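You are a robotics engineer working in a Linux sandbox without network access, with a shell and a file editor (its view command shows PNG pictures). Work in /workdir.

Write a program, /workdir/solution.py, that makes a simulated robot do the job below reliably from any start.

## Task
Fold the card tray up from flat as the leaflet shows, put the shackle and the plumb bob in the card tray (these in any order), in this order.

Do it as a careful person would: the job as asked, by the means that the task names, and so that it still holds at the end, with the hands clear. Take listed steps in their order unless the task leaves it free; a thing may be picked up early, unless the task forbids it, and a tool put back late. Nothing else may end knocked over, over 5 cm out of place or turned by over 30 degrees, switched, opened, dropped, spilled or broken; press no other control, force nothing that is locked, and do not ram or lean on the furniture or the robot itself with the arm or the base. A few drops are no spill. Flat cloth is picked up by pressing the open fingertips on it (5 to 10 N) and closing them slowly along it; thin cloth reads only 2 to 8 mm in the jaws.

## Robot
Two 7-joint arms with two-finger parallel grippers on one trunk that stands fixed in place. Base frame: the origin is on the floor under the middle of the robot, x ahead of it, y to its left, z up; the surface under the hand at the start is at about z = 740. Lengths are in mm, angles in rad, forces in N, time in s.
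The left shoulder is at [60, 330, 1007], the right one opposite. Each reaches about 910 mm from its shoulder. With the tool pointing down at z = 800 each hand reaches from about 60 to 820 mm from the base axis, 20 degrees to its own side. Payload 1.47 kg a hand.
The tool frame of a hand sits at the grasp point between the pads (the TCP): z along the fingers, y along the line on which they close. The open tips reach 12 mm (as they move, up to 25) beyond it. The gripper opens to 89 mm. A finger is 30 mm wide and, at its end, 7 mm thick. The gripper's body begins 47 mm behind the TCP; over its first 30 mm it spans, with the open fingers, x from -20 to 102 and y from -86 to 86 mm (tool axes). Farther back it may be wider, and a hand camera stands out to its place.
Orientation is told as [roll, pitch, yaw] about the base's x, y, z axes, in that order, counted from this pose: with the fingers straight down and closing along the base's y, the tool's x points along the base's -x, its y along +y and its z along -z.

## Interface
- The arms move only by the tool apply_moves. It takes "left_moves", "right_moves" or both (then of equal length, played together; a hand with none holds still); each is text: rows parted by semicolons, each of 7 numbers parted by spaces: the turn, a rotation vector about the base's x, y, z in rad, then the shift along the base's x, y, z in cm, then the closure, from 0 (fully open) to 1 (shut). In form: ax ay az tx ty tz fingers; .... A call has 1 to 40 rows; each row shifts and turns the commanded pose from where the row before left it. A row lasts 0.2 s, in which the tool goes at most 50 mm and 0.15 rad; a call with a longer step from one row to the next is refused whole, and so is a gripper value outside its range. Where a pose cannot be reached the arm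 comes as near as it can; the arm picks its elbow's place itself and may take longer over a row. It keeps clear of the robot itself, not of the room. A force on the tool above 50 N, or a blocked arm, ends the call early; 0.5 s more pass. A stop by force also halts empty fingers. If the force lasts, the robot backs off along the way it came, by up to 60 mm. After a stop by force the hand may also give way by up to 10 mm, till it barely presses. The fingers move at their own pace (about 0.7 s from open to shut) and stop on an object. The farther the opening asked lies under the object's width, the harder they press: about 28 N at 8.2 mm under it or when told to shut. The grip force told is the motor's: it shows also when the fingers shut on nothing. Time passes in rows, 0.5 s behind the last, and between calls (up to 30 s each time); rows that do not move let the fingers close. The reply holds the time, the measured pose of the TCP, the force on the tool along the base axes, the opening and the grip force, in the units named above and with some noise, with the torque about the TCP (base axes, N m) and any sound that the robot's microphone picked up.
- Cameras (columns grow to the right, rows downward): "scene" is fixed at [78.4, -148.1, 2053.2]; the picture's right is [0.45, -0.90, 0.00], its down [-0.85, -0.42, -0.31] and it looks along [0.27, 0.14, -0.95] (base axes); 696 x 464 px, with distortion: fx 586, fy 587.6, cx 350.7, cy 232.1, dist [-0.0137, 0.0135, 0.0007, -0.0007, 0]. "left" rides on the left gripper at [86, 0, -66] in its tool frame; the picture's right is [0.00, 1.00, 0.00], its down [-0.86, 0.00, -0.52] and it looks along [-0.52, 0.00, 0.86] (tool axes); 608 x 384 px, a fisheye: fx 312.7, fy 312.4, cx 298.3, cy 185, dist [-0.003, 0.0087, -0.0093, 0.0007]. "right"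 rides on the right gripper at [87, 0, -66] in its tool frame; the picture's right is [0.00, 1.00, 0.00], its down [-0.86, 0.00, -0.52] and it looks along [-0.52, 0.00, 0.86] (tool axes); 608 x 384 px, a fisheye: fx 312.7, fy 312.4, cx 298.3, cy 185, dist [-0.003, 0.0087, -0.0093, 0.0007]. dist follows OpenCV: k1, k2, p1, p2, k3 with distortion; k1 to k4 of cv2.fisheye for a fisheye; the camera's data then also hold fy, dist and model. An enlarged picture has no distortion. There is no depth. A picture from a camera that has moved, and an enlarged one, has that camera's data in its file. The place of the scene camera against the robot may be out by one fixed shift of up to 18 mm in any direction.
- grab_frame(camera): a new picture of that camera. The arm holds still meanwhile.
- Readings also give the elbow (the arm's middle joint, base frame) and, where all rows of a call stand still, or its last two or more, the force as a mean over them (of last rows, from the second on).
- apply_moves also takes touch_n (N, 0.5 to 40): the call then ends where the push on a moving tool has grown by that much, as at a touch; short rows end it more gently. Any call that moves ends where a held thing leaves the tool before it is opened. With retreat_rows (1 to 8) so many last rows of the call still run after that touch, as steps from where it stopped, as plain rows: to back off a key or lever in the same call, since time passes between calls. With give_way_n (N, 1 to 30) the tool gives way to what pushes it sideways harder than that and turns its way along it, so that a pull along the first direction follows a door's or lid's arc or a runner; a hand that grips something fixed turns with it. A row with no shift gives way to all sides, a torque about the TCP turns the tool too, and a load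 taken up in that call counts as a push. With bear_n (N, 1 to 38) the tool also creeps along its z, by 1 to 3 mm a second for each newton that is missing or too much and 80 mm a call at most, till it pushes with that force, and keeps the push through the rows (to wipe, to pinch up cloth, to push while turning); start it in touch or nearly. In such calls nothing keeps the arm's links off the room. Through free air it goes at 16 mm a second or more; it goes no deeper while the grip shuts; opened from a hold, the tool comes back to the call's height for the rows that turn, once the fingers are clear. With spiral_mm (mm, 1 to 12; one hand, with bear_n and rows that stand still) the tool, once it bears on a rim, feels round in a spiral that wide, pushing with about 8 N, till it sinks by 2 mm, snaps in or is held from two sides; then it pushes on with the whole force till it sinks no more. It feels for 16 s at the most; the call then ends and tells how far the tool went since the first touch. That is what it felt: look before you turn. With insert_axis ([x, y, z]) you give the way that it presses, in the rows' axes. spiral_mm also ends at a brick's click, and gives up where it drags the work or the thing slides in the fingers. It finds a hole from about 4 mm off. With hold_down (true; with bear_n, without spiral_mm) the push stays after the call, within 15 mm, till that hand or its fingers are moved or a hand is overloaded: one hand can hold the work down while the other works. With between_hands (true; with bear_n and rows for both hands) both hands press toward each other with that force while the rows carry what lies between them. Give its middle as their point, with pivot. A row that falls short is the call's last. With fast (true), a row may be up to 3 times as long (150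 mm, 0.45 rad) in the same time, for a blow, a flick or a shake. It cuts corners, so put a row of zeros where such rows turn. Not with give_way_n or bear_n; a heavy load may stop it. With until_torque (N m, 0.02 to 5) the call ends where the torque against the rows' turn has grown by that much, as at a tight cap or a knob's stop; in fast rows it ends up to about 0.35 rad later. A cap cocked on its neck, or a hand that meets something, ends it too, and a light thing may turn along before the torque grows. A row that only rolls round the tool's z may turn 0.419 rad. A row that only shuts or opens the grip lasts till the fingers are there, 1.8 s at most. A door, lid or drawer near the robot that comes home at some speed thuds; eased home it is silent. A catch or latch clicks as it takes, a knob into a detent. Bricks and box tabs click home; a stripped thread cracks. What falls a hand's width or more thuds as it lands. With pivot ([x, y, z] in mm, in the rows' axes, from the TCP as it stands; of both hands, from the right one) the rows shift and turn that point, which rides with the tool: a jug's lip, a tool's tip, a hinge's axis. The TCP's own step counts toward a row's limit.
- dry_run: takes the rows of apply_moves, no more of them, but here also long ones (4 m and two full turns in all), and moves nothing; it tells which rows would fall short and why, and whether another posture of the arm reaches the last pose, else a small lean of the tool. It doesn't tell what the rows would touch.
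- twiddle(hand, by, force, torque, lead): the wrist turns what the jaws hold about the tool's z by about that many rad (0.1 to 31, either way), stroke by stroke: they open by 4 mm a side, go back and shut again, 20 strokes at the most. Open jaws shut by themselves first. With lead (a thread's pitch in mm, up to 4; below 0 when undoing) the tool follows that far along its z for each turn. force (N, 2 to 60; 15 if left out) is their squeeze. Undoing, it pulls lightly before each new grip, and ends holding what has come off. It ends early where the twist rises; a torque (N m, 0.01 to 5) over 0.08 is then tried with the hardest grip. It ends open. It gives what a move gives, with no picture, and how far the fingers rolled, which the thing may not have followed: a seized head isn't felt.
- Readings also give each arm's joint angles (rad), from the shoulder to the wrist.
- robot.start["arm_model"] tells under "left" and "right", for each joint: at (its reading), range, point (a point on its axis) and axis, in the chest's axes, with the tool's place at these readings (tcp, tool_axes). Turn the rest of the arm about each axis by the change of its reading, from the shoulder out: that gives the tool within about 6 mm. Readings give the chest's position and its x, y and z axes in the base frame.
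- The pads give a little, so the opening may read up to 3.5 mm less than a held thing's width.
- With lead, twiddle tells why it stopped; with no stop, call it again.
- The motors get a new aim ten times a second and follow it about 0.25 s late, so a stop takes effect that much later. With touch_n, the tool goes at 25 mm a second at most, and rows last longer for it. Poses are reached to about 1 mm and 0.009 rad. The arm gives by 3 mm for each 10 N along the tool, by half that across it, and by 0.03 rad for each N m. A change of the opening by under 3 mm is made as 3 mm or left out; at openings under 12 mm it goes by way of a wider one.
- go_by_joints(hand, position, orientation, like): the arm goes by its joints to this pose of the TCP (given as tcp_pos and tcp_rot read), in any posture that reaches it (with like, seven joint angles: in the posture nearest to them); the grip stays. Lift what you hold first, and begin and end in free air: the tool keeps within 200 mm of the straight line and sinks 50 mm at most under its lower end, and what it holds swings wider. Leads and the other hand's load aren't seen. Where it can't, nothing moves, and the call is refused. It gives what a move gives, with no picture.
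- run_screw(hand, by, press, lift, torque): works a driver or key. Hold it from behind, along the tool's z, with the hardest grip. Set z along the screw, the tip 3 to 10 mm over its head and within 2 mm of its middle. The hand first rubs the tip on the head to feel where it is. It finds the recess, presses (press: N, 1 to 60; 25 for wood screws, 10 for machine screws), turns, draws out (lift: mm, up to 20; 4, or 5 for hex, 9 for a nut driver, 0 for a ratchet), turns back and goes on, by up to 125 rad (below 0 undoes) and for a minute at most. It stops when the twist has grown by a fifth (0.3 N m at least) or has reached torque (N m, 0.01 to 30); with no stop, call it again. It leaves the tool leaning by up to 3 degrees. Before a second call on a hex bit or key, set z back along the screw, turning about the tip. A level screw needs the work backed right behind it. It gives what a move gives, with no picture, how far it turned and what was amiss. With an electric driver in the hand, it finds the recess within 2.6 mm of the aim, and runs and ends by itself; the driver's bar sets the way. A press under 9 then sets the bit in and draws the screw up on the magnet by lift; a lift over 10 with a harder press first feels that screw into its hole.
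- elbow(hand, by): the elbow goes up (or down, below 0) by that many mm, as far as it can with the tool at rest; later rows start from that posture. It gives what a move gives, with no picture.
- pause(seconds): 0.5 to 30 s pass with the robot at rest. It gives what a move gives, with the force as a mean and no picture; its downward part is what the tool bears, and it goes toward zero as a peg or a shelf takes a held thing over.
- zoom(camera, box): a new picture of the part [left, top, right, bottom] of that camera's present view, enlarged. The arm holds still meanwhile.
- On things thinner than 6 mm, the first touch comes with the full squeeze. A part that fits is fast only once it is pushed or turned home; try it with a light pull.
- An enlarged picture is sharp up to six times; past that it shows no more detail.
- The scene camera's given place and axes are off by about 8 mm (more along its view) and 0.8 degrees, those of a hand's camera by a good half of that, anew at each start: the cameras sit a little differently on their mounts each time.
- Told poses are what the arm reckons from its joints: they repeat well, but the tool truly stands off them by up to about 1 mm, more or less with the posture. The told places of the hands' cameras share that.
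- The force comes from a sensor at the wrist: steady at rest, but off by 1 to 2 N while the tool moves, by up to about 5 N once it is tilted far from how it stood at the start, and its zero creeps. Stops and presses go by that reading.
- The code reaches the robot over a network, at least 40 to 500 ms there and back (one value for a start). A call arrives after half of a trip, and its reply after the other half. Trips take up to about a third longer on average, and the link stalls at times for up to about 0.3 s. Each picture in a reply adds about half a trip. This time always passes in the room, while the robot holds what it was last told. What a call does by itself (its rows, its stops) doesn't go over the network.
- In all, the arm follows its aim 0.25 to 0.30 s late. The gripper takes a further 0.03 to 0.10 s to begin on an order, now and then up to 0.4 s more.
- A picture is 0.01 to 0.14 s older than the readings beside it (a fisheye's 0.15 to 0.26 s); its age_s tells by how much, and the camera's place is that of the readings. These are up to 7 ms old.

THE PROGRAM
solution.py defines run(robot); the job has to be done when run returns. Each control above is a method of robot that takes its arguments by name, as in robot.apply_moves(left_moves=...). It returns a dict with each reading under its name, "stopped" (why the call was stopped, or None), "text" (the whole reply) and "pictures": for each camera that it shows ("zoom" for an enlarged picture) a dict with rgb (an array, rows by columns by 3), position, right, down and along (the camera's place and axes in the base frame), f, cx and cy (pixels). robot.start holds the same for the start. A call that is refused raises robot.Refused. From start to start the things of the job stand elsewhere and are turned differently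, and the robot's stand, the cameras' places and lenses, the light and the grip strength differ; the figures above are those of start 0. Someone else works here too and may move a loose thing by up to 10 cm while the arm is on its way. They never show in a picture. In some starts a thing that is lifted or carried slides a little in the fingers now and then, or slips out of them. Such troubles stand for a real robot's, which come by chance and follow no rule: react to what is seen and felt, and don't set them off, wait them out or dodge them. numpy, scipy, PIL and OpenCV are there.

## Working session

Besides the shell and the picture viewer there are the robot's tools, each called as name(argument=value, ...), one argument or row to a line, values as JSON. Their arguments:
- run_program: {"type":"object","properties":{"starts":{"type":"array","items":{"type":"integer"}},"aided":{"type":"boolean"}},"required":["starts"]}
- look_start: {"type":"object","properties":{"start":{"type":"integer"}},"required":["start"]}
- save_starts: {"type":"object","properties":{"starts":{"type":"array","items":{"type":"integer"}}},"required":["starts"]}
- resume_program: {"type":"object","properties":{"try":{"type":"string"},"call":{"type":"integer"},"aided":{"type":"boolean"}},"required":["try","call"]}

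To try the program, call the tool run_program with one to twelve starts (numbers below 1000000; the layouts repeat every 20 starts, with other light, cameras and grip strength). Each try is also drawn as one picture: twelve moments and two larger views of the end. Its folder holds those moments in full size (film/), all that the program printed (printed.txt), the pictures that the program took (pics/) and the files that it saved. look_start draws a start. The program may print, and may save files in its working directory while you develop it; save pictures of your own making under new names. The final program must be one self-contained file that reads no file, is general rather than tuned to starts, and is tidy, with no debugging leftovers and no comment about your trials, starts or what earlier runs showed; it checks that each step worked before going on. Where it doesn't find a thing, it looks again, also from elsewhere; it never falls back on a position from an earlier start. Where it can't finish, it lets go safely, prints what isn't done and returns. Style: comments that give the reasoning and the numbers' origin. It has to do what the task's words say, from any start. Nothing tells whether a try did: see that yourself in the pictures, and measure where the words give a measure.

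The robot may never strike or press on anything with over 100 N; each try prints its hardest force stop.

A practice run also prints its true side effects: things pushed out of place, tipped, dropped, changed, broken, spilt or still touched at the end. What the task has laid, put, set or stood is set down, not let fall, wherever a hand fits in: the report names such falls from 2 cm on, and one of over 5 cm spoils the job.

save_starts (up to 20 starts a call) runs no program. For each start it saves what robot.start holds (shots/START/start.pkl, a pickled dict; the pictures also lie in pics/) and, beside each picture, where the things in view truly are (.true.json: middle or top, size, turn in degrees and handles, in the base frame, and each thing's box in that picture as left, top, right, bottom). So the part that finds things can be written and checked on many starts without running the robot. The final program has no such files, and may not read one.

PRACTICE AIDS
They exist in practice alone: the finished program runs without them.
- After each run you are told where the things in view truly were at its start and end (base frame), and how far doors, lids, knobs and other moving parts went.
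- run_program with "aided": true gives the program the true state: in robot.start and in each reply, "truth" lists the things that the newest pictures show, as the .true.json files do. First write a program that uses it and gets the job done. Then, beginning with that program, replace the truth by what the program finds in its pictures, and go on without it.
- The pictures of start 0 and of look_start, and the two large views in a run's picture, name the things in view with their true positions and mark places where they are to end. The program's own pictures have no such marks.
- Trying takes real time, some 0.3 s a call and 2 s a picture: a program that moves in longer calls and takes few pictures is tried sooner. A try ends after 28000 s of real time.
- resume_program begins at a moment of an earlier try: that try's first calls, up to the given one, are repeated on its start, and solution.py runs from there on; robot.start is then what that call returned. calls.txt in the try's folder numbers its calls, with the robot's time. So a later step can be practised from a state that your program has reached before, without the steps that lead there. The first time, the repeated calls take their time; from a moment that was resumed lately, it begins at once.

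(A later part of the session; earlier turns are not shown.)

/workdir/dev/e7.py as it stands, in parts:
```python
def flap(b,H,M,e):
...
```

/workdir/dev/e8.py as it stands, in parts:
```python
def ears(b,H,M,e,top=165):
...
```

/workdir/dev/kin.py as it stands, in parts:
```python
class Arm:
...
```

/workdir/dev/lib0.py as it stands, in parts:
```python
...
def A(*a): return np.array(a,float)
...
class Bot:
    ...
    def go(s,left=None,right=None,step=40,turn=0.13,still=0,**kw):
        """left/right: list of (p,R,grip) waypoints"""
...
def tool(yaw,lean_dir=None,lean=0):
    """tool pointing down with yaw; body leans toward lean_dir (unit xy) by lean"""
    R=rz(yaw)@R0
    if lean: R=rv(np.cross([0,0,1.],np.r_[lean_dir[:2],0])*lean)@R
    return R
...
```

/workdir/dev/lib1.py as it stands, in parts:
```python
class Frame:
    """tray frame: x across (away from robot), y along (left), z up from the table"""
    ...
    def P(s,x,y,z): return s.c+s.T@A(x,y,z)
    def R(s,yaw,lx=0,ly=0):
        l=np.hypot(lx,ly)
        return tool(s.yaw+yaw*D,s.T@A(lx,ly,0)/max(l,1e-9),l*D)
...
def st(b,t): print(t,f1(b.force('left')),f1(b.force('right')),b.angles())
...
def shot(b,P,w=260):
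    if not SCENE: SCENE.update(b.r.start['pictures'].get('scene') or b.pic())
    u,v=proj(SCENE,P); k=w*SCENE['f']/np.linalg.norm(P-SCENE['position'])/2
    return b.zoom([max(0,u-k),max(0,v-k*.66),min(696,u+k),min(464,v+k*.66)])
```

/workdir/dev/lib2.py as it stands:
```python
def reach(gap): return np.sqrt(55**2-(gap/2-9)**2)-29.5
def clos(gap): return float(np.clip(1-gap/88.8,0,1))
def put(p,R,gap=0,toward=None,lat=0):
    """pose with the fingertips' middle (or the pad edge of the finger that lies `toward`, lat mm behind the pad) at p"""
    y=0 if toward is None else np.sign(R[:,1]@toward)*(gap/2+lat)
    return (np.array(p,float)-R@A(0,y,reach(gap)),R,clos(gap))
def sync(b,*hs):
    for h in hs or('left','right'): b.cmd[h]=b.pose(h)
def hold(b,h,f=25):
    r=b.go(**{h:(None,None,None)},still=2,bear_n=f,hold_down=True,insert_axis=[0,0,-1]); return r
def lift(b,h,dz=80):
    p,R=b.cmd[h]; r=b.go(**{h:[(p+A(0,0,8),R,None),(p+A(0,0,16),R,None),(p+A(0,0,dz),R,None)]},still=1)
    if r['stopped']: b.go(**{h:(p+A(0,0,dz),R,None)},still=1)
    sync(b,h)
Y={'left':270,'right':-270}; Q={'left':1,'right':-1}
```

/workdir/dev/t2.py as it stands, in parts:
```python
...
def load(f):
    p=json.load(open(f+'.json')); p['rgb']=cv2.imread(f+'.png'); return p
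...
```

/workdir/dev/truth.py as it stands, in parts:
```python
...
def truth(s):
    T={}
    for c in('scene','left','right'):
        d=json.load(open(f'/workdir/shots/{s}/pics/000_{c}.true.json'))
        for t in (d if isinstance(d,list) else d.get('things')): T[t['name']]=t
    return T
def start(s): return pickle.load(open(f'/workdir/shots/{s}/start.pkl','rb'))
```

```bash
cd /workdir; cat dev/e6.py dev/e7.py dev/e8.py dev/r.py; cat dev/kin.py dev/truth.py dev/cam.py dev/t2.py
```

```text
YW={'left':270,'right':-90}; SIDE={'left':22,'right':0}
def jt(b,t=''): print(t,'J',*[np.round(b.last[h+'_joint angles'],1) for h in Q],'elb',np.round(b.last['right_elbow']))
def elb(b,h='right'):
    b.note(b.r.elbow(hand=h,by=200)); b.n+=1; sync(b,h)
def tilt(b,H,M,s,first,top=66):
    """H holds the wall on side s, M lifts the edge opposite"""
    F=Frame(b); out=F.T@A(-s,0,0); G=44
    Rh=F.R(YW[H],s*15,0); R=lambda l:F.R(YW[M],-s*l,0)
    W=lambda x,z,l:put(F.P(s*x,0,z),R(l),G,out)
    b.go(**{H:put(F.P(s*80,0,70),Rh),M:W(-112,70,8 if first else 20)},still=1); sync(b)
    b.go(**{H:put(F.P(s*80,0,5+low(Rh)),Rh),M:W(-112,8,8 if first else 20)},still=1)
    hold(b,H)
    if first:
        b.go(**{M:W(-112,-5,8)},step=3,touch_n=3)
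        z0=(b.cmd[M][0]-W(-112,0,8)[0])[2]-0.3
        b.go(**{M:W(-112,z0,8)})
        way=lambda th,dr:W(56.5-(160.5-dr)*np.cos(th*D),z0+(160.5-dr)*np.sin(th*D),8+th*0.3)
        S=((0,5),(3,6),(8,9),(15,10),(25,10),(35,9),(45,8),(55,7),(top,7))
    else:
        def way(th,dr):
            a=(th+8)*D; r=156-dr; l=20*D
            return W(56.5-r*np.cos(a)+15*np.sin(l),1.5+r*np.sin(a)-15*np.cos(l),20)
        S=((0,3),(5,4),(15,5),(25,5),(35,5),(45,5),(55,5),(top,5),(top+6,5))
    b.go(**{M:[way(*a) for a in S[:4]]},step=6); st(b,'tilt')
    b.go(**{M:[way(*a) for a in S[4:]]},step=12); st(b,'tilt'); jt(b)
    b.go(**{M:[way(50,8),way(35,6),way(20,4),way(10,0),way(8,-12)]},step=15)
    lift(b,M,60); lift(b,H); st(b,'free')
def fold(b,H,M,s,top,lh,lm):
    """M folds the long wall on side s"""
    F=Frame(b); inw=F.T@A(-s,0,0)
    Rh=F.R(YW[H],-s*lh,SIDE[H]); Rm=F.R(YW[M],s*lm,SIDE[M])
    W=lambda x,z:put(F.P(s*x,0,z),Rm,0,inw,7)
    b.go(**{H:put(F.P(-s*14,Q[H]*5,80),Rh),M:W(112,80)},still=2); sync(b)
    b.go(**{H:put(F.P(-s*14,Q[H]*5,5+low(Rh)),Rh),M:W(112,13)})
    hold(b,H); jt(b)
    def way(a):
        if a<=85: return W(53+48*np.cos(a*D),max(13,48*np.sin(a*D)-12))
        return W(56.5+38*np.cos(a*D)+1.5*np.sin(a*D),1.5+38*np.sin(a*D)-1.5*np.cos(a*D)+3)
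    b.go(**{M:[way(a) for a in (25,40,55,70,85)]},step=8); st(b,'fold')
    b.go(**{M:[way(a) for a in (100,115,130,145,top)]},step=8); st(b,'fold')
    b.go(**{M:(None,None,None)},still=39,bear_n=20); st(b,'bear'); b.go(**{M:(None,None,None)},still=39,bear_n=20); st(b,'bear')
    shot(b,F.P(0,0,50),400)
    b.go(**{M:[way(140),way(120),W(56,42),W(75,48),W(80,90)]},step=10)
    lift(b,H); st(b,'rel')
def hold_end(b,H,e,M,park):
    F=Frame(b); Rh=F.R(Y[H],0,-e*12)
    b.go(**{H:put(F.P(0,-e*45,80),Rh,50),M:park},still=2); sync(b)
    b.go(**{H:put(F.P(0,-e*45,5+low(Rh)),Rh,50)}); hold(b,H)
def ears(b,H,M,e,top=165):
    F=Frame(b); R=F.R(Y[M])
    hold_end(b,H,e,M,put(F.P(90,e*120,80),R)); jt(b)
    for s in(1,-1):
        F=Frame(b)
        def way(a,z=20,back=0):
            c,n=np.cos(a*D),np.sin(a*D); w=1.5+15*abs(n)+14*abs(c)+back
            return put(F.P(s*(58-33*n+w*c),e*(85+33*c+w*n),z),R)
        b.go(**{M:[way(-35,80,5),way(-35,20,5)]},step=25)
        b.go(**{M:[way(a) for a in range(-15,91,15)]},step=10)
        b.go(**{M:[way(a) for a in (105,120,135,150,top)]},step=10); st(b,'ear top')
        b.go(**{M:[way(a) for a in (150,135,120,105,90)]+[way(85,80)]},step=15); st(b,'ear rel')
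    lift(b,H)
def run0(robot):
    b=Bot(robot); b.both=False; B.append(b)
    Rl=tool(0)
    b.go(left=put(A(434,123,770),Rl),still=3)
    b.go(left=put(A(434,123,745),Rl),still=1)
    b.go(left=put(A(355,160,745),Rl),step=6,bear_n=10); lift(b,'left',100)
    b.go(left=[(A(450,230,900),tool(a*D),1) for a in(90,180,270)],right=[(A(300,0,900),tool(-a*D),0) for a in(90,90,90)])
    tilt(b,'right','left',-1,True)
    tilt(b,'left','right',1,False)
    fold(b,'right','left',1,150,24,23)
    fold(b,'left','right',-1,150,10,27); print('calls',b.n)
    b.go(right=[(A(370,-20,880),tool(-a*D),1) for a in(90,180,270)],left=(A(370,250,880),tool(270*D),1))
    ears(b,'right','left',1)
    ears(b,'left','right',-1)
    st(b,'end'); shot(b,Frame(b).P(0,0,50),400)
B=[]
def flap(b,H,M,e):
    F=Frame(b); out=F.T@A(0,e,0); G=44; yaw=180*Q[M]
    W=lambda u,z,l:put(F.P(0,e*u,z),F.R(yaw,0,e*l),G,out)
    hold_end(b,H,e,M,W(200,80,8)); F=Frame(b); jt(b)
    b.go(**{M:W(200,8,8)},still=1)
    b.go(**{M:W(200,-5,8)},step=3,touch_n=3)
    z0=(b.cmd[M][0]-W(200,0,8)[0])[2]-0.3
    b.go(**{M:W(200,z0,8)})
    way=lambda th,dr:W(140+(50.5-dr)*np.cos(th*D),z0+(50.5-dr)*np.sin(th*D),8)
    for a in((0,3.5),(6,4.5),(15,6),(30,7),(45,7),(58,7)):
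        b.go(**{M:way(*a)},step=4)
    b.go(**{M:[way(45,5),way(30,2),way(20,-8),W(198,4,20)]},step=8); st(b,'set')
    for u,z in((183,4),(177,14),(167,28),(152,44),(130,62),(105,77)):
        b.go(**{M:W(u,z,20)},step=8)
    for u,z in((85,84),(68,83),(55,74),(47,58)):
        b.go(**{M:W(u,z,20)},step=8)
    st(b,'over')
    b.go(**{M:[W(55,76,20),W(70,88,20),W(100,92,20),W(130,88,20),W(160,85,20),W(165,115,20)]},step=15); st(b,'rel')
    print('calls',b.n)
def roll(b,H,M,e):
    F=Frame(b); out=F.T@A(0,e,0); G=40; yaw=180*Q[M]
    C=lambda u,z,l:put(F.P(0,e*u,z),F.R(yaw,0,e*l),G,-out,7)
    O=lambda u,z,l,g:put(F.P(0,e*u,z),F.R(yaw,0,e*l),g,out)
    b.go(**{M:[C(155,110,22),C(155,70,22)]},step=25)
    for u,z,l in((135,72,22),(115,80,22),(90,85,22),(68,83,20),(55,73,15),(47,57,12)):
        b.go(**{M:C(u,z,l)},step=8)
        if u in(47,): st(b,'roll %d'%u)
    shot(b,F.P(0,e*60,50),330)
    for u,z,l,g in((92,38,8,38),(91,28,4,34),(91,18,0,28),(91,14,0,20),(91,14,0,14),(90.5,14,0,10)):
        b.go(**{M:O(u,z,l,g)},step=5,still=1); st(b,'down %d gap %.1f %.0fN'%(z,b.last[M+'_finger_gap'],b.last[M+'_grip_force']))
        if g in(28,10): shot(b,F.P(0,e*60,50),330)
    b.go(**{M:(None,None,1)},still=2); st(b,'shut gap %.1f'%b.last[M+'_finger_gap'])
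    b.go(**{M:(None,None,clos(30))},still=2); st(b,'open')
    lift(b,M,90); st(b,'up'); shot(b,F.P(0,e*60,50),330)
def ears(b,H,M,e,top=165):
    F=Frame(b); yaw=180*Q[M]
    hold_end(b,H,e,M,put(F.P(90,e*120,80),F.R(yaw,0,e*23)))
    for s in(1,-1):
        F=Frame(b)
        def way(a,z=12):
            c,n=np.cos(a*D),np.sin(a*D); w=1.5+7*abs(n)+15*abs(c)
            return put(F.P(s*(56.5-31*n+w*c),e*(85+31*c+w*n),z),F.R(yaw,s*7*c,e*23))
        R=F.R(yaw,s*7,e*23)
        b.go(**{M:[put(F.P(s*118,e*116,80),R),put(F.P(s*118,e*116,12),R)]},step=25)
        b.go(**{M:[way(a) for a in range(0,46,15)]},step=10); st(b,'ear 45')
        b.go(**{M:[way(a) for a in range(60,top+1,15)]},step=10,still=10); st(b,'ear top')
        b.go(**{M:[way(a) for a in (150,135,120,105,90)]+[way(80),way(80,80)]},step=15); st(b,'ear rel')
    lift(b,H)
def run(robot):
    b=Bot(robot); b.both=False
    b.go(right=[(A(370,-20,880),tool(-a*D),1) for a in(90,180,270)],left=(A(370,250,880),tool(200*D),1))
    ears(b,'right','left',1)
    b.go(right=(A(370,-20,880),tool(-200*D),1),left=(A(370,250,880),tool(270*D),1))
    ears(b,'left','right',-1)
    b.go(right=(A(370,-20,880),tool(-270*D),1),left=(A(370,250,880),tool(200*D),1))
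    flap(b,'right','left',1)
    roll(b,'right','left',1)
class Arm:
    def __init__(s,start,h):
        m=start['arm_model'][h]; s.q0=np.array(m['at']); s.lim=np.array(m['range'])
        C=np.array(start['chest axes']).T; c=np.array(start['chest position'])
        s.pt=np.array(m['point'])@C.T+c; s.ax=np.array(m['axis'])@C.T; s.tcp=C@m['tcp']+c; s.R=C@np.array(m['tool_axes']).T
    def fk(s,q):
        R=np.eye(3); t=np.zeros(3); P=[];Z=[]
        for p,a,d in zip(s.pt,s.ax,q-s.q0):
            P.append(R@p+t); Z.append(R@a); Q=rv(a/np.linalg.norm(a)*d); t=t+R@(p-Q@p); R=R@Q
        return R@s.tcp+t,R@s.R,np.array(P),np.array(Z)
    def ik(s,p,R,q,j3=0.):
        q=np.array(q,float); q[2]=j3; k=[0,1,3,4,5,6]
        for i in range(100):
            t,Q,P,Z=s.fk(q); e=np.r_[(p-t)/300,Rot.from_matrix(R@Q.T).as_rotvec()]
            if np.abs(e).max()<1e-4: return q
            J=np.vstack([np.cross(Z,t-P).T/300,Z.T])[:,k]
            d=np.linalg.solve(J.T@J+1e-4*np.eye(6),J.T@e); q[k]+=d*min(1,0.3/np.abs(d).max())
        return None
import pickle,json,numpy as np,glob
def truth(s):
    T={}
    for c in('scene','left','right'):
        d=json.load(open(f'/workdir/shots/{s}/pics/000_{c}.true.json'))
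        for t in (d if isinstance(d,list) else d.get('things')): T[t['name']]=t
    return T
def start(s): return pickle.load(open(f'/workdir/shots/{s}/start.pkl','rb'))
def project(pic,P):
    P=np.asarray(P,float); d=P-np.asarray(pic['position'],float)
    x,y,z=d@np.asarray(pic['right']),d@np.asarray(pic['down']),d@np.asarray(pic['along'])
    k=pic.get('dist'); 
    if pic.get('model')=='fisheye':
        r=np.hypot(x,y)+1e-9; t=np.arctan2(r,z); t2=t*t
        s=t*(1+t2*(k[0]+t2*(k[1]+t2*(k[2]+t2*k[3]))))/r; a,b=x*s,y*s; ok=t<1.25
    else:
        ok=z>1; z=np.maximum(z,1); a,b=x/z,y/z; r2=a*a+b*b; ok=ok&(r2<1.5)
        if k is not None:
            s=1+r2*(k[0]+r2*(k[1]+r2*k[4])); a,b=a*s+2*k[2]*a*b+k[3]*(r2+2*a*a),b*s+k[2]*(r2+2*b*b)+2*k[3]*a*b
    uv=np.stack([pic['f']*a+pic['cx'],pic.get('fy',pic['f'])*b+pic['cy']],-1)
    uv[~ok]=-1e4
    return uv
def ortho(pic,x0,x1,y0,y1,z,res):
    xs=np.arange(x1,x0,-res); ys=np.arange(y1,y0,-res)
    X,Y=np.meshgrid(xs,ys,indexing='ij')
    uv=project(pic,np.stack([X,Y,np.full_like(X,z,dtype=float)],-1)).astype(np.float32)
    return cv2.remap(pic['rgb'],uv[...,0],uv[...,1],cv2.INTER_LINEAR)
import numpy as np, cv2, json, sys
exec(open('dev/cam.py').read())
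def load(f):
    p=json.load(open(f+'.json')); p['rgb']=cv2.imread(f+'.png'); return p
p=load('runs/003_start4/pics/041_left')
a=np.radians(4); c=np.array([434,123.])
res=0.3
us=np.arange(-205,205,res); vs=np.arange(115,-115,-res)
U,V=np.meshgrid(us,vs)
P=np.stack([c[0]+V*np.cos(a)+U*np.sin(a),c[1]+V*np.sin(a)-U*np.cos(a),np.full_like(U,743)],-1)
uv=project(p,P).astype(np.float32)
im=cv2.remap(p['rgb'],uv[...,0],uv[...,1],cv2.INTER_CUBIC)
for u in range(-200,201,10):
    x=int((u+205)/res); cv2.line(im,(x,378),(x,388 if u%50 else 398),(255,0,0)); 
for v in range(-110,111,10):
    y=int((115-v)/res); cv2.line(im,(678,y),(688 if v%50 else 698,y),(255,0,0)); 
cv2.imwrite('v/a.png',im)
import pickle
print([pickle.load(open(f'shots/{s}/start.pkl','rb'))['chest position'] for s in range(0,20,3)])
```

```bash
cd /workdir; cat runs/024_start4/printed.txt; ls runs/024_start4 runs/024_start4/pics; tail -30 runs/024_start4/calls.txt | cut -c1-150
```

```text
ear 45 (1.5,0.6,0.4) (-4.7,-8.4,25.1) @373,152,741 94/0 F94 B96 L:-44,-44;0,0,0 R:41,-44;0,0,0
ear top (-0.0,0.2,-0.7) (-4.7,-8.1,25.1) @373,152,741 94/0 F89 B96 L:-44,-44;0,0,0 R:161,-44;0,0,0
ear rel (0.6,-0.2,-0.5) (-4.6,-8.0,25.2) @373,152,741 94/0 F89 B96 L:-44,-44;0,0,0 R:90,-44;0,0,0
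    left   row 7 (row 7: joint 2, 4 at its end (1 is at the shoulder); short by 9.0 mm and 0.017 rad)
ear 45 (0.3,-0.1,-0.5) (-4.6,-7.7,25.2) @373,152,741 94/0 F89 B96 L:-44,-44;0,0,0 R:90,-44;0,0,0
ear top (0.4,-0.6,0.0) (-4.4,-7.3,24.8) @373,152,741 94/0 F89 B96 L:-44,-44;0,0,0 R:90,-44;0,0,0
ear rel (0.4,-0.3,-0.2) (-4.1,-7.1,24.7) @373,152,741 94/0 F89 B96 L:-44,-44;0,0,0 R:90,-44;0,0,0
ear 45 (-4.3,3.8,26.2) (0.6,0.2,-0.6) @373,152,741 94/0 F89 B96 L:44,-44;0,0,0 R:90,-44;0,0,0
ear top (-4.2,3.4,26.1) (-0.5,-0.1,-0.7) @373,152,741 94/0 F89 B96 L:160,-44;0,0,0 R:90,-44;0,0,0
ear rel (-4.4,3.7,26.1) (-0.3,0.0,-0.2) @373,152,741 94/0 F88 B96 L:89,-44;0,0,0 R:90,-44;0,0,0
ear 45 (-3.9,2.9,25.5) (-1.3,0.3,-0.5) @374,152,741 95/0 F88 B94 L:89,37;0,0,0 R:90,-44;0,0,0
ear top (-3.8,3.1,25.3) (0.1,0.5,-0.1) @374,152,741 95/0 F88 B88 L:89,167;0,0,0 R:90,-44;0,0,0
ear rel (-3.6,3.3,25.4) (-0.2,0.6,-1.3) @374,152,741 95/0 F88 B88 L:89,93;0,0,0 R:90,-44;0,0,0
 J [ 1.2 -1.3 -1.3  2.7 -1.1  1.3  0.8] [0.7 0.5 0.2 2.1 0.1 0.4 2.3] elb [ 194. -210. 1244.]
set (0.5,0.0,-0.2) (-4.8,-7.5,24.8) @375,153,741 94/0 F88 B88 L:89,93;0,0,0 R:90,-44;0,1,24
over (1.2,1.3,2.4) (-4.9,-6.8,24.7) @375,153,741 94/0 F88 B85 L:89,93;0,0,0 R:90,-67;90,20,70
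rel (0.4,-0.2,0.0) (-4.8,-6.7,24.7) @375,153,741 94/0 F88 B83 L:89,93;0,0,0 R:90,-45;48,7,33
calls 53
roll 47 (-0.3,0.7,2.2) (-4.7,-6.2,24.4) @375,153,741 94/0 F88 B83 L:89,93;0,0,0 R:90,-54;89,20,74
down 38 gap 39.6 0N (0.8,0.3,2.3) (-4.8,-6.2,24.4) @375,153,741 94/0 F88 B83 L:89,93;0,0,0 R:90,-55;88,20,92
down 28 gap 34.0 0N (-0.7,0.3,2.3) (-4.7,-6.1,24.4) @375,153,741 94/0 F88 B83 L:89,93;0,0,0 R:90,-55;87,18,115
down 18 gap 27.6 2N (1.1,-0.1,0.5) (-4.7,-6.2,24.4) @375,153,742 94/0 F88 B83 L:89,93;0,0,0 R:89,-57;89,18,131
down 14 gap 21.2 3N (1.3,-0.7,0.5) (-4.7,-5.8,24.2) @375,154,741 94/0 F89 B83 L:89,93;0,0,0 R:90,-63;90,24,135
down 14 gap 17.6 11N (1.4,-3.4,1.1) (-4.4,-4.5,23.5) @376,155,741 94/0 F89 B84 L:89,93;0,0,0 R:90,-65;91,32,133
down 14 gap 13.2 9N (1.5,-2.0,1.1) (-5.2,-4.8,25.0) @376,155,741 94/0 F89 B84 L:89,93;0,0,0 R:90,-65;91,44,128
shut gap 9.2 (0.8,0.5,0.7) (-5.1,-4.8,25.0) @376,155,741 94/0 F89 B84 L:89,93;0,0,0 R:90,-65;91,55,124
open (-0.1,-0.7,1.3) (-5.1,-4.7,24.9) @376,155,741 94/0 F89 B83 L:89,93;0,0,0 R:89,-59;89,41,119
up (-0.1,-0.2,0.6) (-4.8,-4.3,24.5) @376,155,741 94/0 F89 B83 L:89,93;0,0,0 R:89,-45;52,26,77
runs/024_start4:
calls.txt
film
film.png
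log.txt
pics
printed.txt
solution.py

runs/024_start4/pics:
133_scene.json
133_scene.png
134_zoom.json
134_zoom.png
138_zoom.json
138_zoom.png
142_zoom.json
142_zoom.png
147_zoom.json
147_zoom.png
88 237.1 s apply_moves
89 238.6 s apply_moves
90 240.3 s apply_moves
91 241.9 s apply_moves
92 243.4 s apply_moves
93 244.9 s apply_moves
94 246.1 s apply_moves
95 247.6 s apply_moves
96 251.7 s apply_moves
97 253.3 s apply_moves
98 254.8 s apply_moves
99 256.3 s apply_moves
100 258.0 s apply_moves
101 259.4 s apply_moves
102 261.5 s apply_moves
103 263.0 s apply_moves
104 263.3 s grab_frame
105 263.7 s zoom
106 265.6 s apply_moves
107 267.2 s apply_moves
108 269.1 s apply_moves
109 269.4 s zoom
110 272.1 s apply_moves
111 273.3 s apply_moves
112 275.2 s apply_moves
113 275.5 s zoom
114 277.3 s apply_moves
115 279.0 s apply_moves
116 280.9 s apply_moves
117 281.2 s zoom
```

View /workdir/start0/pics/000_scene.png

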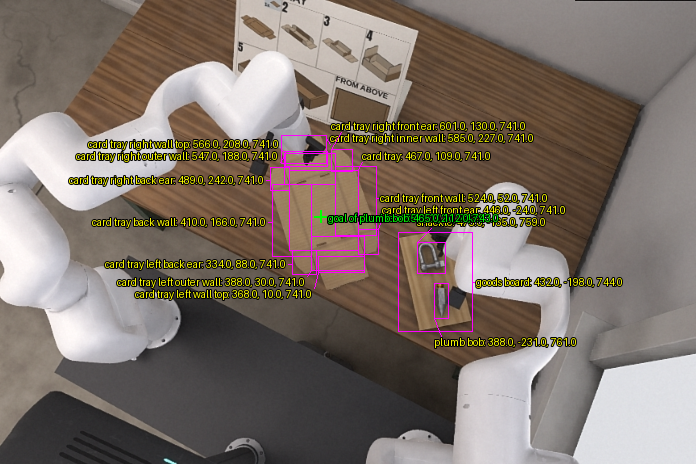

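```bash
cd /workdir; cat mont; ./mont a 2 1 runs/024_start4/pics/*zoom.png; python3 -c "
import json
d=json.load(open('shots/4/pics/000_scene.true.json'))
for t in (d if isinstance(d,list) else d['things']):
    if 'right' in t['name'] or 'tray' not in t['name'] or t['name']=='card tray': print(t)
"
```

```text
#!/usr/bin/env python3
# mont out cols scale files...
import sys, cv2, numpy as np, os
out,cols,sc=sys.argv[1],int(sys.argv[2]),float(sys.argv[3]); ims=[]
for f in sys.argv[4:]:
    im=cv2.imread(f); w=int(696*sc); h=int(464*sc)
    k=min(w/im.shape[1],h/im.shape[0]); im=cv2.resize(im,None,fx=k,fy=k,interpolation=cv2.INTER_AREA if k<1 else cv2.INTER_CUBIC)[:h,:w]
    c=np.zeros((h,w,3),np.uint8); c[:im.shape[0],:im.shape[1]]=im
    cv2.putText(c,os.path.basename(f)[:-4],(3,14),0,0.45,(0,255,255),1); ims.append(c)
while len(ims)%cols: ims.append(ims[0]*0)
cv2.imwrite('/workdir/v/'+out+'.png',np.vstack([np.hstack(ims[i:i+cols]) for i in range(0,len(ims),cols)]))
{'name': 'card tray', 'centre': [434.0, 123.0, 741.0], 'size': [176.0, 113.0, 3.0], 'yaw': 94.0, 'tilt': 0, 'foot_top_z': [740.0, 743.0], 'box': [297, 307, 427, 368]}
{'name': 'shackle', 'centre': [490.0, -125.0, 759.0], 'size': [59.0, 74.0, 25.0], 'yaw': 21.0, 'tilt': 1, 'foot_top_z': [745.0, 772.0], 'box': [391, 260, 423, 282]}
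{'name': 'plumb bob', 'centre': [529.0, -227.0, 761.0], 'size': [76.0, 28.0, 24.0], 'yaw': 101.0, 'tilt': 0, 'foot_top_z': [749.0, 773.0], 'box': [401, 247, 419, 264]}
{'name': 'goods board', 'centre': [509.0, -175.0, 744.0], 'size': [120.0, 220.0, 9.0], 'yaw': 21.0, 'tilt': 0, 'foot_top_z': [740.0, 749.0], 'box': [368, 253, 443, 294]}
{'name': 'card tray right outer wall', 'centre': [426.0, 236.0, 741.0], 'moves': 'turns', 'axis': [1.0, 0.07, 0.0], 'pivot': [428.0, 212.0, 741.0], 'now': 0.0, 'shut_open': [90.0, 0.0], 'box': [275, 349, 378, 385]}
{'name': 'card tray right wall top', 'centre': [424.0, 263.0, 741.0], 'moves': 'turns', 'axis': [1.0, 0.07, 0.0], 'pivot': [424.0, 259.0, 741.0], 'now': -0.0, 'shut_open': [90.0, 0.0], 'box': [276, 365, 358, 386]}
{'name': 'card tray right back ear', 'centre': [347.0, 227.0, 741.0], 'handles': [[350.0, 247.0, 741.0]], 'moves': 'turns', 'axis': [1.0, 0.07, 0.0], 'pivot': [347.0, 202.0, 741.0], 'now': -0.0, 'shut_open': [90.0, 0.0], 'box': [364, 366, 414, 391]}
{'name': 'card tray right inner wall', 'centre': [422.0, 290.0, 741.0], 'handles': [[421.0, 305.0, 741.0]], 'moves': 'turns', 'axis': [1.0, 0.07, 0.0], 'pivot': [424.0, 266.0, 741.0], 'now': -0.0, 'shut_open': [90.0, 0.0], 'box': [255, 366, 356, 404]}
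{'name': 'card tray right front ear', 'centre': [505.0, 238.0, 741.0], 'handles': [[500.0, 258.0, 741.0]], 'moves': 'turns', 'axis': [1.0, 0.07, 0.0], 'pivot': [509.0, 214.0, 741.0], 'now': -0.0, 'shut_open': [90.0, 0.0], 'box': [255, 342, 296, 365]}
{'name': 'leaflet', 'centre': [653.0, 266.0, 873.0], 'size': [420.0, 193.0, 265.0], 'yaw': -85.0, 'tilt': 0, 'foot_top_z': [740.0, 1005.0], 'box': [-1, 131, 310, 430]}
```

View /workdir/v/a.png

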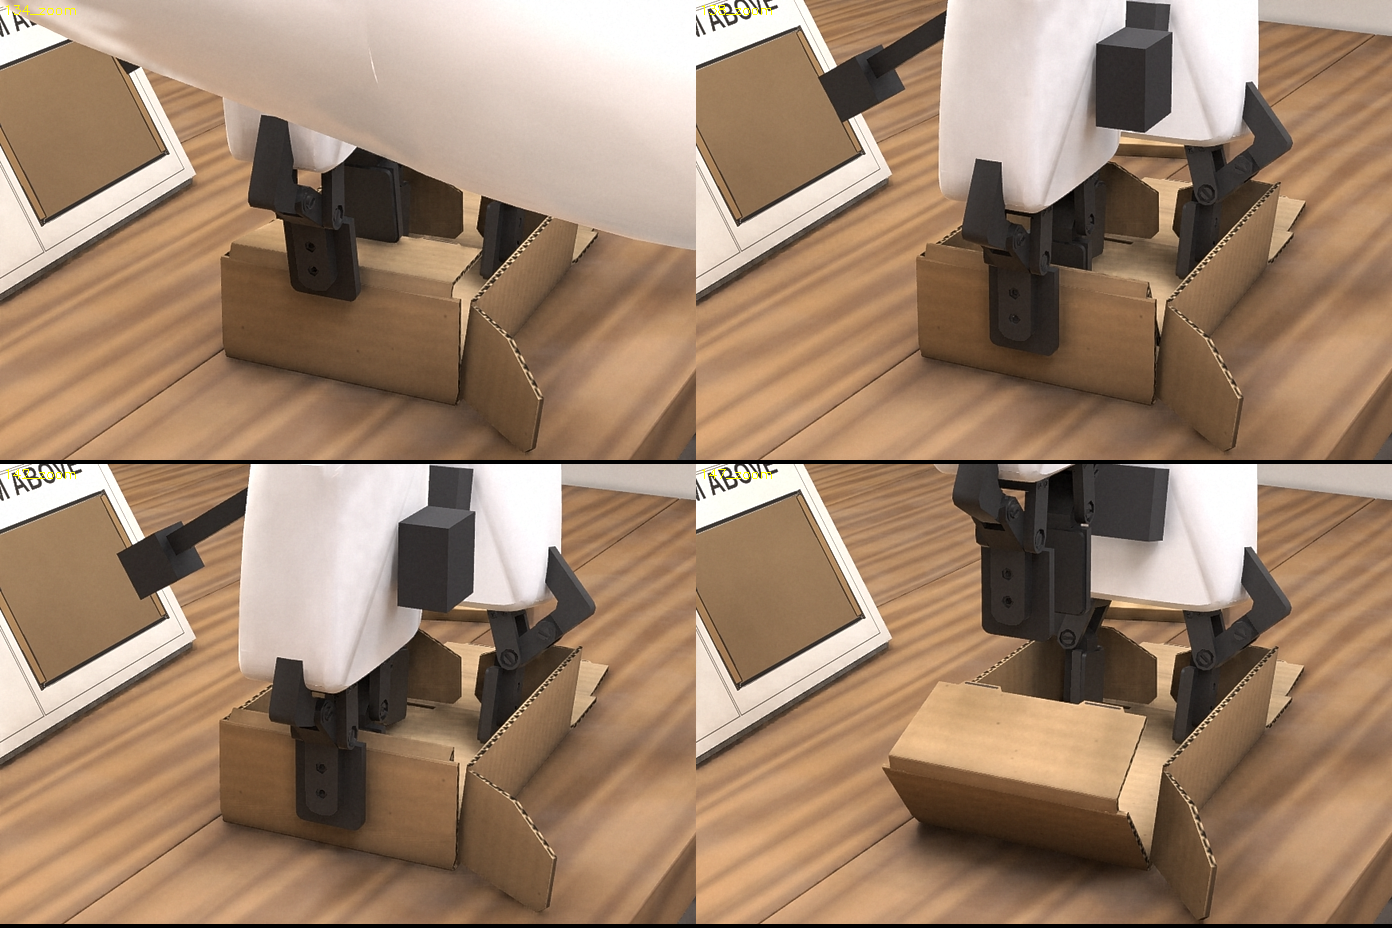

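```bash
cd /workdir; cat > dev/t4.py <<'E'
exec(open('dev/lib0.py').read()); exec(open('dev/kin.py').read()); exec(open('dev/truth.py').read())
s=start(4)
np.set_printoptions(precision=2)
for h in('left','right'):
    a=Arm(s,h); print(h,a.lim.T); print(a.q0); print(a.pt); print(a.ax); print(a.tcp)
E
python3 dev/t4.py; grep -n "joint angles" runs/024_start4/log.txt | awk 'NR%8==1' | cut -c1-200 | head -30
```

```text
left [[-3.05 -2.02 -3.05 -0.05 -3.05 -1.66 -3.05]
 [ 3.05  2.06  3.05  3.16  3.05  3.11  3.05]]
[ 0.82 -0.45 -0.41  2.16 -0.18  1.4  -2.67]
[[  59.97  330.02 1006.8 ]
 [  59.97  330.02 1006.8 ]
 [ -26.77  421.99 1271.1 ]
 [  18.34  404.81 1291.9 ]
 [ 337.1   258.63 1309.5 ]
 [ 337.1   258.63 1309.5 ]
 [ 405.11  224.36 1212.6 ]]
[[ 0.    0.   -1.  ]
 [ 0.73  0.69  0.  ]
 [ 0.3  -0.31 -0.9 ]
 [ 0.42  0.89 -0.17]
 [-0.88  0.45  0.17]
 [ 0.45  0.89  0.  ]
 [-0.   -0.    1.  ]]
[ 405.31  224.36 1062.8 ]
right [[-3.05 -2.02 -3.05 -0.05 -3.05 -1.66 -3.05]
 [ 3.05  2.06  3.05  3.16  3.05  3.11  3.05]]
[ 0.65 -0.21 -0.41  2.2  -0.09  1.14 -2.86]
[[  60.23 -329.98 1006.8 ]
 [  60.23 -329.98 1006.8 ]
 [  12.25 -366.4  1293.5 ]
 [  62.44 -354.68 1303.4 ]
 [ 394.11 -265.54 1229.9 ]
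 [ 394.11 -265.54 1229.9 ]
 [ 467.1  -244.31 1132.9 ]]
[[ 0.    0.    1.  ]
 [-0.6   0.8   0.  ]
 [-0.16 -0.12  0.98]
 [-0.24  0.97  0.08]
 [ 0.87  0.25 -0.42]
 [-0.28  0.96  0.  ]
 [ 0.    0.   -1.  ]]
[ 467.2  -244.31  983.1 ]
9:left_joint angles: [0.246, -0.084, 0.026, 2.562, 0.602, 0.803, 1.457]
98:left_joint angles: [0.323, -0.019, -0.382, 2.48, 0.59, 0.773, -0.433]
189:left_joint angles: [0.269, -0.216, -0.271, 2.693, 0.539, 0.716, -0.353]
280:left_joint angles: [1.295, -1.564, -1.157, 2.71, -0.972, 1.4, 0.958]
368:left_joint angles: [1.438, -0.897, -1.091, 2.599, -0.693, 1.037, 2.501]
459:left_joint angles: [1.782, -0.653, -1.71, 2.71, -0.997, 0.534, 2.594]
549:left_joint angles: [1.785, -0.653, -1.712, 2.707, -0.995, 0.534, 2.595]
638:left_joint angles: [1.48, -0.798, -1.265, 2.697, -0.794, 0.834, 2.522]
727:left_joint angles: [1.19, -1.3, -1.283, 2.71, -1.108, 1.337, 0.843]
817:left_joint angles: [1.297, -1.267, -1.599, 2.728, -1.381, 1.171, 0.92]
905:left_joint angles: [1.321, -1.262, -1.466, 2.721, -1.267, 1.227, 0.956]
993:left_joint angles: [1.169, -1.389, -1.614, 2.724, -1.272, 1.138, 0.745]
1081:left_joint angles: [1.368, -1.351, -1.386, 2.716, -1.114, 1.152, 0.977]
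1169:left_joint angles: [1.597, -1.279, -1.48, 2.688, -1.218, 1.023, 1.166]
1257:left_joint angles: [1.185, -1.461, -1.447, 2.707, -1.138, 1.244, 0.77]
1345:left_joint angles: [1.539, -1.283, -1.461, 2.688, -1.248, 1.169, 1.117]
1440:left_joint angles: [1.737, -1.141, -1.541, 2.649, -1.332, 1.204, 1.281]
1534:left_joint angles: [1.717, -1.138, -1.541, 2.653, -1.332, 1.201, 1.258]
```

```bash
cd /workdir; cat > dev/e9.py <<'E'
def roll(b,H,M,e):
    F=Frame(b); out=F.T@A(0,e,0); G=40; yaw=180*Q[M]
    C=lambda u,z,l:put(F.P(0,e*u,z),F.R(yaw,0,e*l),G,-out,7)
    O=lambda u,z,l,g:put(F.P(0,e*u,z),F.R(yaw,0,e*l),g,out)
    b.go(**{M:[C(155,110,24),C(140,40,24)]},step=25)
    for u,z,l in((120,40,24),(100,44,24),(92,50,24),(90,58,24),(86,58,24),(82,56,22),(79,53,20),(77,50,18),(76,47,16),(66,52,16),(55,54,14),(47,54,12)):
        b.go(**{M:C(u,z,l)},step=6,still=1)
        st(b,'roll %d %d'%(u,z))
        if u==76: shot(b,F.P(0,e*60,50),330)
    for u,z,l,g in((92,38,8,38),(91,28,4,34),(91,20,0,28),(91,18,0,20),(91,18,0,14),(90.5,18,0,10)):
        b.go(**{M:O(u,z,l,g)},step=5,still=1); st(b,'down %d gap %.1f %.0fN'%(z,b.last[M+'_finger_gap'],b.last[M+'_grip_force']))
        if g in(10,): shot(b,F.P(0,e*60,50),330)
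    b.go(**{M:(None,None,1)},still=2); st(b,'shut gap %.1f'%b.last[M+'_finger_gap'])
    b.go(**{M:(b.cmd[M][0]-A(0,0,8),None,1)},step=2,still=2); st(b,'drag gap %.1f'%b.last[M+'_finger_gap'])
    b.go(**{M:(None,None,clos(30))},still=2); st(b,'open')
    lift(b,M,90); st(b,'up'); shot(b,F.P(0,e*60,50),330)
E
cat > dev/r.py <<'E'
def run(robot):
    b=Bot(robot); b.both=False
    b.go(right=(A(370,-20,880),tool(-180*D),1),left=(A(370,250,880),tool(270*D),1))
    ears(b,'left','right',-1)
    flap(b,'left','right',-1)
    roll(b,'left','right',-1)
E
./mk dev/lib0.py dev/lib1.py dev/lib2.py dev/e6.py dev/e7.py dev/e8.py dev/e9.py dev/r.py
```

```text
(no output)
```

resume_program(
  try="023_start4",
  call=43,
  aided=true,
)

```text
start 4: the program ran to its end; ended at 250 s after 65 calls; force stops 0; side effects: card tray is still touched; picture: runs/025_start4/film.png
truly, at the start (base frame, mm): card tray middle [434.0, 123.0, 741.0], turned 94.0 degrees; shackle middle [490.0, -125.0, 759.0], turned 21.0 degrees; card tray inside top [430.0, 123.0, 743.0], turned 94.0 degrees; plumb bob middle [529.0, -227.0, 761.0], turned 101.0 degrees; goods board middle [509.0, -175.0, 744.0], turned 21.0 degrees; card tray left inner wall middle [446.0, -43.0, 741.0], turned to -0.0 degrees (shut 90.0, open 0.0); card tray right outer wall middle [426.0, 236.0, 741.0], turned to 0.0 degrees (shut 90.0, open 0.0); card tray right wall top middle [424.0, 263.0, 741.0], turned to -0.0 degrees (shut 90.0, open 0.0); card tray right back ear middle [347.0, 227.0, 741.0], turned to -0.0 degrees (shut 90.0, open 0.0); card tray right inner wall middle [422.0, 290.0, 741.0], turned to -0.0 degrees (shut 90.0, open 0.0); card tray left wall top middle [444.0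, -16.0, 741.0], turned to -0.0 degrees (shut 90.0, open 0.0); card tray right front ear middle [505.0, 238.0, 741.0], turned to -0.0 degrees (shut 90.0, open 0.0); card tray back wall middle [354.0, 118.0, 741.0], turned to -0.0 degrees (shut 90.0, open 0.0); leaflet middle [653.0, 266.0, 873.0], turned -85.0 degrees; card tray front wall middle [514.0, 129.0, 741.0], turned to -0.0 degrees (shut 90.0, open 0.0); card tray left outer wall middle [442.0, 11.0, 741.0], turned to 0.0 degrees (shut 90.0, open 0.0)
truly, at the end (base frame, mm): card tray middle [375.0, 152.0, 741.0], turned 95.0 degrees; shackle middle [490.0, -125.0, 759.0], turned 21.0 degrees; card tray inside top [371.0, 152.0, 743.0], turned 95.0 degrees; plumb bob middle [529.0, -227.0, 761.0], turned 101.0 degrees; card tray right outer wall middle [366.0, 264.0, 742.0], turned to 0.1 degrees (shut 90.0, open 0.0); card tray left inner wall middle [385.0, 39.0, 809.0], turned to 23.8 degrees (shut 90.0, open 0.0); card tray front wall middle [432.0, 157.0, 766.0], turned to 88.8 degrees (shut 90.0, open 0.0); card tray back wall middle [318.0, 147.0, 766.0], turned to 88.3 degrees (shut 90.0, open 0.0); card tray right front ear middle [440.0, 260.0, 764.0], turned to -43.5 degrees (shut 90.0, open 0.0); card tray right back ear middle [292.0, 248.0, 764.0], turned to -44.4 degrees (shut 90.0, open 0.0); card tray right wall top middle [363.0, 291.0, 742.0], turned to -0.0 degrees (shut 90.0, open 0.0); card tray left wall top middle [385.0, 34.0, 783.0], turned to 28.4 degrees (shut 90.0, open 0.0); card tray left front ear middle [415.0, 70.0, 765.0], turned to 89.4 degrees (shut 90.0, open 0.0); card tray left back ear middle [350.0, 65.0, 765.0], turned to 92.1 degrees (shut 90.0, open 0.0);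 card tray left outer wall middle [384.0, 49.0, 761.0], turned to 52.0 degrees (shut 90.0, open 0.0); card tray right inner wall middle [361.0, 318.0, 742.0], turned to -0.0 degrees (shut 90.0, open 0.0)
truly, parts that move: card tray left inner wall turns from 90 (shut) to 0 (open) degrees: -0 at the start, -0 to 47.5 on the way, 23.8 at the end; card tray right outer wall turns from 90 (shut) to 0 (open) degrees: 0 at the start, 0 to 0.1 on the way, 0.1 at the end; card tray right wall top turns from 90 (shut) to 0 (open) degrees: -0 at the start, -0 to -0 on the way, -0 at the end; card tray right back ear turns from 90 (shut) to 0 (open) degrees: -0 at the start, -44.5 to -0 on the way, -44.4 at the end; card tray right inner wall turns from 90 (shut) to 0 (open) degrees: -0 at the start, -0 to -0 on the way, -0 at the end; card tray left wall top turns from 90 (shut) to 0 (open) degrees: -0 at the start, -0 to 56.7 on the way, 28.4 at the end; card tray right front ear turns from 90 (shut) to 0 (open) degrees: -0 at the start, -43.5 to -0 on the way, -43.5 at the end; card tray back wall turns from 90 (shut) to 0 (open) degrees: -0 at the start, -0 to 95.9 on the way, 88.3 at the end
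4,-44;0,0,0
over (-4.6,0.3,24.1) (0.6,-1.1,2.2) @375,152,741 95/0 F89 B88 L:90,92;91,39,48 R:-44,-44;0,0,0
rel (-4.5,0.5,24.0) (-0.2,0.8,-0.6) @375,152,741 95/0 F89 B88 L:89,92;48,17,23 R:-44,-44;0,0,0
calls 38
roll 120 40 (-4.6,0.7,24.0) (-0.2,-0.6,0.4) @375,152,741 95/0 F89 B88 L:89,92;56,17,23 R:-44,-44;0,0,0
roll 100 44 (-4.5,0.5,24.1) (-0.8,-1.4,2.1) @375,152,741 95/0 F89 B88 L:89,92;79,17,23 R:-44,-44;0,0,0
roll 92 50 (-4.4,0.5,24.1) (0.3,-0.1,-0.2) @375,152,741 95/0 F89 B88 L:89,92;84,17,23 R:-44,-44;0,0,0
roll 90 58 (-4.5,0.5,24.0) (-0.8,0.0,-0.6) @375,152,741 95/0 F89 B88 L:89,92;84,17,23 R:-44,-44;0,0,0
roll 86 58 (-4.6,0.6,24.0) (0.4,-0.4,0.1) @375,152,741 95/0 F89 B88 L:89,92;88,17,23 R:-44,-44;0,0,0
roll 82 56 (-4.8,0.8,24.1) (0.1,-1.6,1.6) @375,152,741 95/0 F89 B88 L:90,92;91,22,23 R:-44,-44;0,0,0
roll 79 53 (-4.6,0.7,24.0) (0.2,-1.3,1.6) @375,152,741 95/0 F89 B88 L:90,92;90,20,23 R:-44,-44;0,0,0
roll 77 50 (-4.7,0.6,23.9) (-1.2,-1.9,5.3) @375,152,741 95/0 F89 B88 L:90,92;91,26,25 R:-44,-44;0,0,0
roll 76 47 (-4.4,0.8,23.8) (-1.8,-1.1,7.0) @375,152,741 95/0 F89 B88 L:90,92;91,30,27 R:-44,-44;0,0,0
roll 66 52 (-4.4,0.6,23.9) (0.5,-2.6,0.9) @375,152,741 95/0 F89 B88 L:90,92;91,30,28 R:-44,-44;0,0,0
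roll 55 54 (-4.5,0.6,24.0) (0.2,-2.6,1.5) @375,152,741 95/0 F89 B88 L:90,92;91,31,32 R:-44,-44;0,0,0
roll 47 54 (-4.4,0.7,23.9) (0.0,-2.0,1.1) @375,152,741 95/0 F89 B88 L:90,92;91,33,35 R:-44,-44;0,0,0
down 38 gap 40.8 2N (-4.5,0.8,23.6) (-1.2,-0.8,5.9) @375,152,741 95/0 F89 B88 L:90,92;90,36,41 R:-44,-44;0,0,0
down 28 gap 38.0 7N (-4.3,0.8,23.6) (-0.9,-5.4,12.5) @375,152,741 95/0 F89 B88 L:92,92;91,42,47 R:-44,-44;0,0,0
down 20 gap 33.6 6N (-4.5,1.0,23.6) (-0.3,-6.0,11.2) @375,152,741 95/0 F89 B88 L:92,92;91,43,34 R:-44,-44;0,0,0
down 18 gap 33.6 15N (-4.2,1.0,23.6) (-0.7,-2.5,12.0) @375,152,741 95/0 F89 B88 L:92,92;91,43,35 R:-44,-44;0,0,0
down 18 gap 33.6 15N (-4.4,0.9,23.8) (0.8,0.3,10.8) @375,152,741 95/0 F89 B88 L:89,92;89,48,35 R:-44,-44;0,0,0
down 18 gap 33.6 15N (-4.5,0.9,23.7) (0.8,0.6,11.1) @375,152,741 95/0 F89 B88 L:89,92;87,49,35 R:-44,-44;0,0,0
shut gap 33.6 (-4.3,0.9,23.6) (0.8,0.5,11.2) @375,152,741 95/0 F89 B88 L:89,92;87,49,35 R:-44,-44;0,0,0
drag gap 33.6 (-4.3,1.1,24.0) (-0.1,-2.4,13.5) @375,152,741 95/0 F89 B88 L:89,92;86,57,37 R:-44,-44;0,0,0
open (-4.6,1.1,25.5) (0.1,-0.3,2.8) @375,152,741 95/0 F89 B88 L:90,92;90,49,34 R:-44,-44;0,0,0
up (-4.6,1.1,25.4) (-0.1,0.2,-0.5) @375,152,741 95/0 F89 B88 L:89,92;52,28,24 R:-44,-44;0,0,0
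```

```bash
cd /workdir; cat runs/025_start4/printed.txt | head -14; ./mont a 2 1 runs/025_start4/pics/*zoom.png; grep -n "finger_gap\|gap" runs/025_start4/log.txt | grep right | sed -n '30,60p' | cut -c1-80
```

```text
ear 45 (-6.1,-0.2,24.4) (1.2,-0.5,-0.5) @373,151,741 94/0 F94 B96 L:41,-44;0,0,0 R:-44,-44;0,0,0
ear top (-5.9,-0.1,24.4) (-1.0,0.2,0.0) @373,151,741 94/0 F89 B96 L:161,-44;0,0,0 R:-44,-44;0,0,0
ear rel (-5.7,-0.1,24.2) (-0.2,-0.2,-0.4) @373,151,741 94/0 F89 B96 L:89,-44;0,0,0 R:-44,-44;0,0,0
ear 45 (-4.3,0.2,23.8) (-1.4,-0.3,-0.3) @374,151,741 95/0 F89 B94 L:89,38;0,0,0 R:-44,-44;0,0,0
ear top (-4.4,0.1,23.6) (0.1,0.6,-0.3) @374,151,741 95/0 F89 B88 L:89,166;0,0,0 R:-44,-44;0,0,0
ear rel (-4.6,0.8,25.6) (-0.1,0.3,-0.6) @374,151,741 95/0 F89 B88 L:89,92;0,0,0 R:-44,-44;0,0,0
 J [ 0.3 -0.   0.1  2.8  0.6  0.3  1.5] [ 0.7  0.1 -0.   2.4  0.2  0.6  0.5] elb [ 113. -284. 1296.]
set (-4.8,0.6,24.6) (0.0,0.7,-0.4) @375,152,741 95/0 F89 B88 L:89,92;1,4,17 R:-44,-44;0,0,0
over (-4.6,0.3,24.1) (0.6,-1.1,2.2) @375,152,741 95/0 F89 B88 L:90,92;91,39,48 R:-44,-44;0,0,0
rel (-4.5,0.5,24.0) (-0.2,0.8,-0.6) @375,152,741 95/0 F89 B88 L:89,92;48,17,23 R:-44,-44;0,0,0
calls 38
roll 120 40 (-4.6,0.7,24.0) (-0.2,-0.6,0.4) @375,152,741 95/0 F89 B88 L:89,92;56,17,23 R:-44,-44;0,0,0
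roll 100 44 (-4.5,0.5,24.1) (-0.8,-1.4,2.1) @375,152,741 95/0 F89 B88 L:89,92;79,17,23 R:-44,-44;0,0,0
roll 92 50 (-4.4,0.5,24.1) (0.3,-0.1,-0.2) @375,152,741 95/0 F89 B88 L:89,92;84,17,23 R:-44,-44;0,0,0
663:right_finger_gap: 44.0
685:right_finger_gap: 44.0
707:right_finger_gap: 44.0
729:right_finger_gap: 44.0
751:right_finger_gap: 44.0
773:right_finger_gap: 44.0
795:right_finger_gap: 44.0
817:right_finger_gap: 44.0
839:right_finger_gap: 44.0
861:right_finger_gap: 43.6
883:right_finger_gap: 39.6
905:right_finger_gap: 39.6
927:right_finger_gap: 39.6
949:right_finger_gap: 39.6
971:right_finger_gap: 39.6
993:right_finger_gap: 39.6
1015:right_finger_gap: 39.6
1037:right_finger_gap: 40.0
1059:right_finger_gap: 40.8
1081:right_finger_gap: 41.2
1107:right_finger_gap: 40.8
1129:right_finger_gap: 41.2
1151:right_finger_gap: 41.2
1173:right_finger_gap: 40.8
1195:right_finger_gap: 38.0
1217:right_finger_gap: 33.6
1239:right_finger_gap: 33.6
1261:right_finger_gap: 33.6
1283:right_finger_gap: 33.6
1309:right_finger_gap: 33.6
1333:right_finger_gap: 33.6
```

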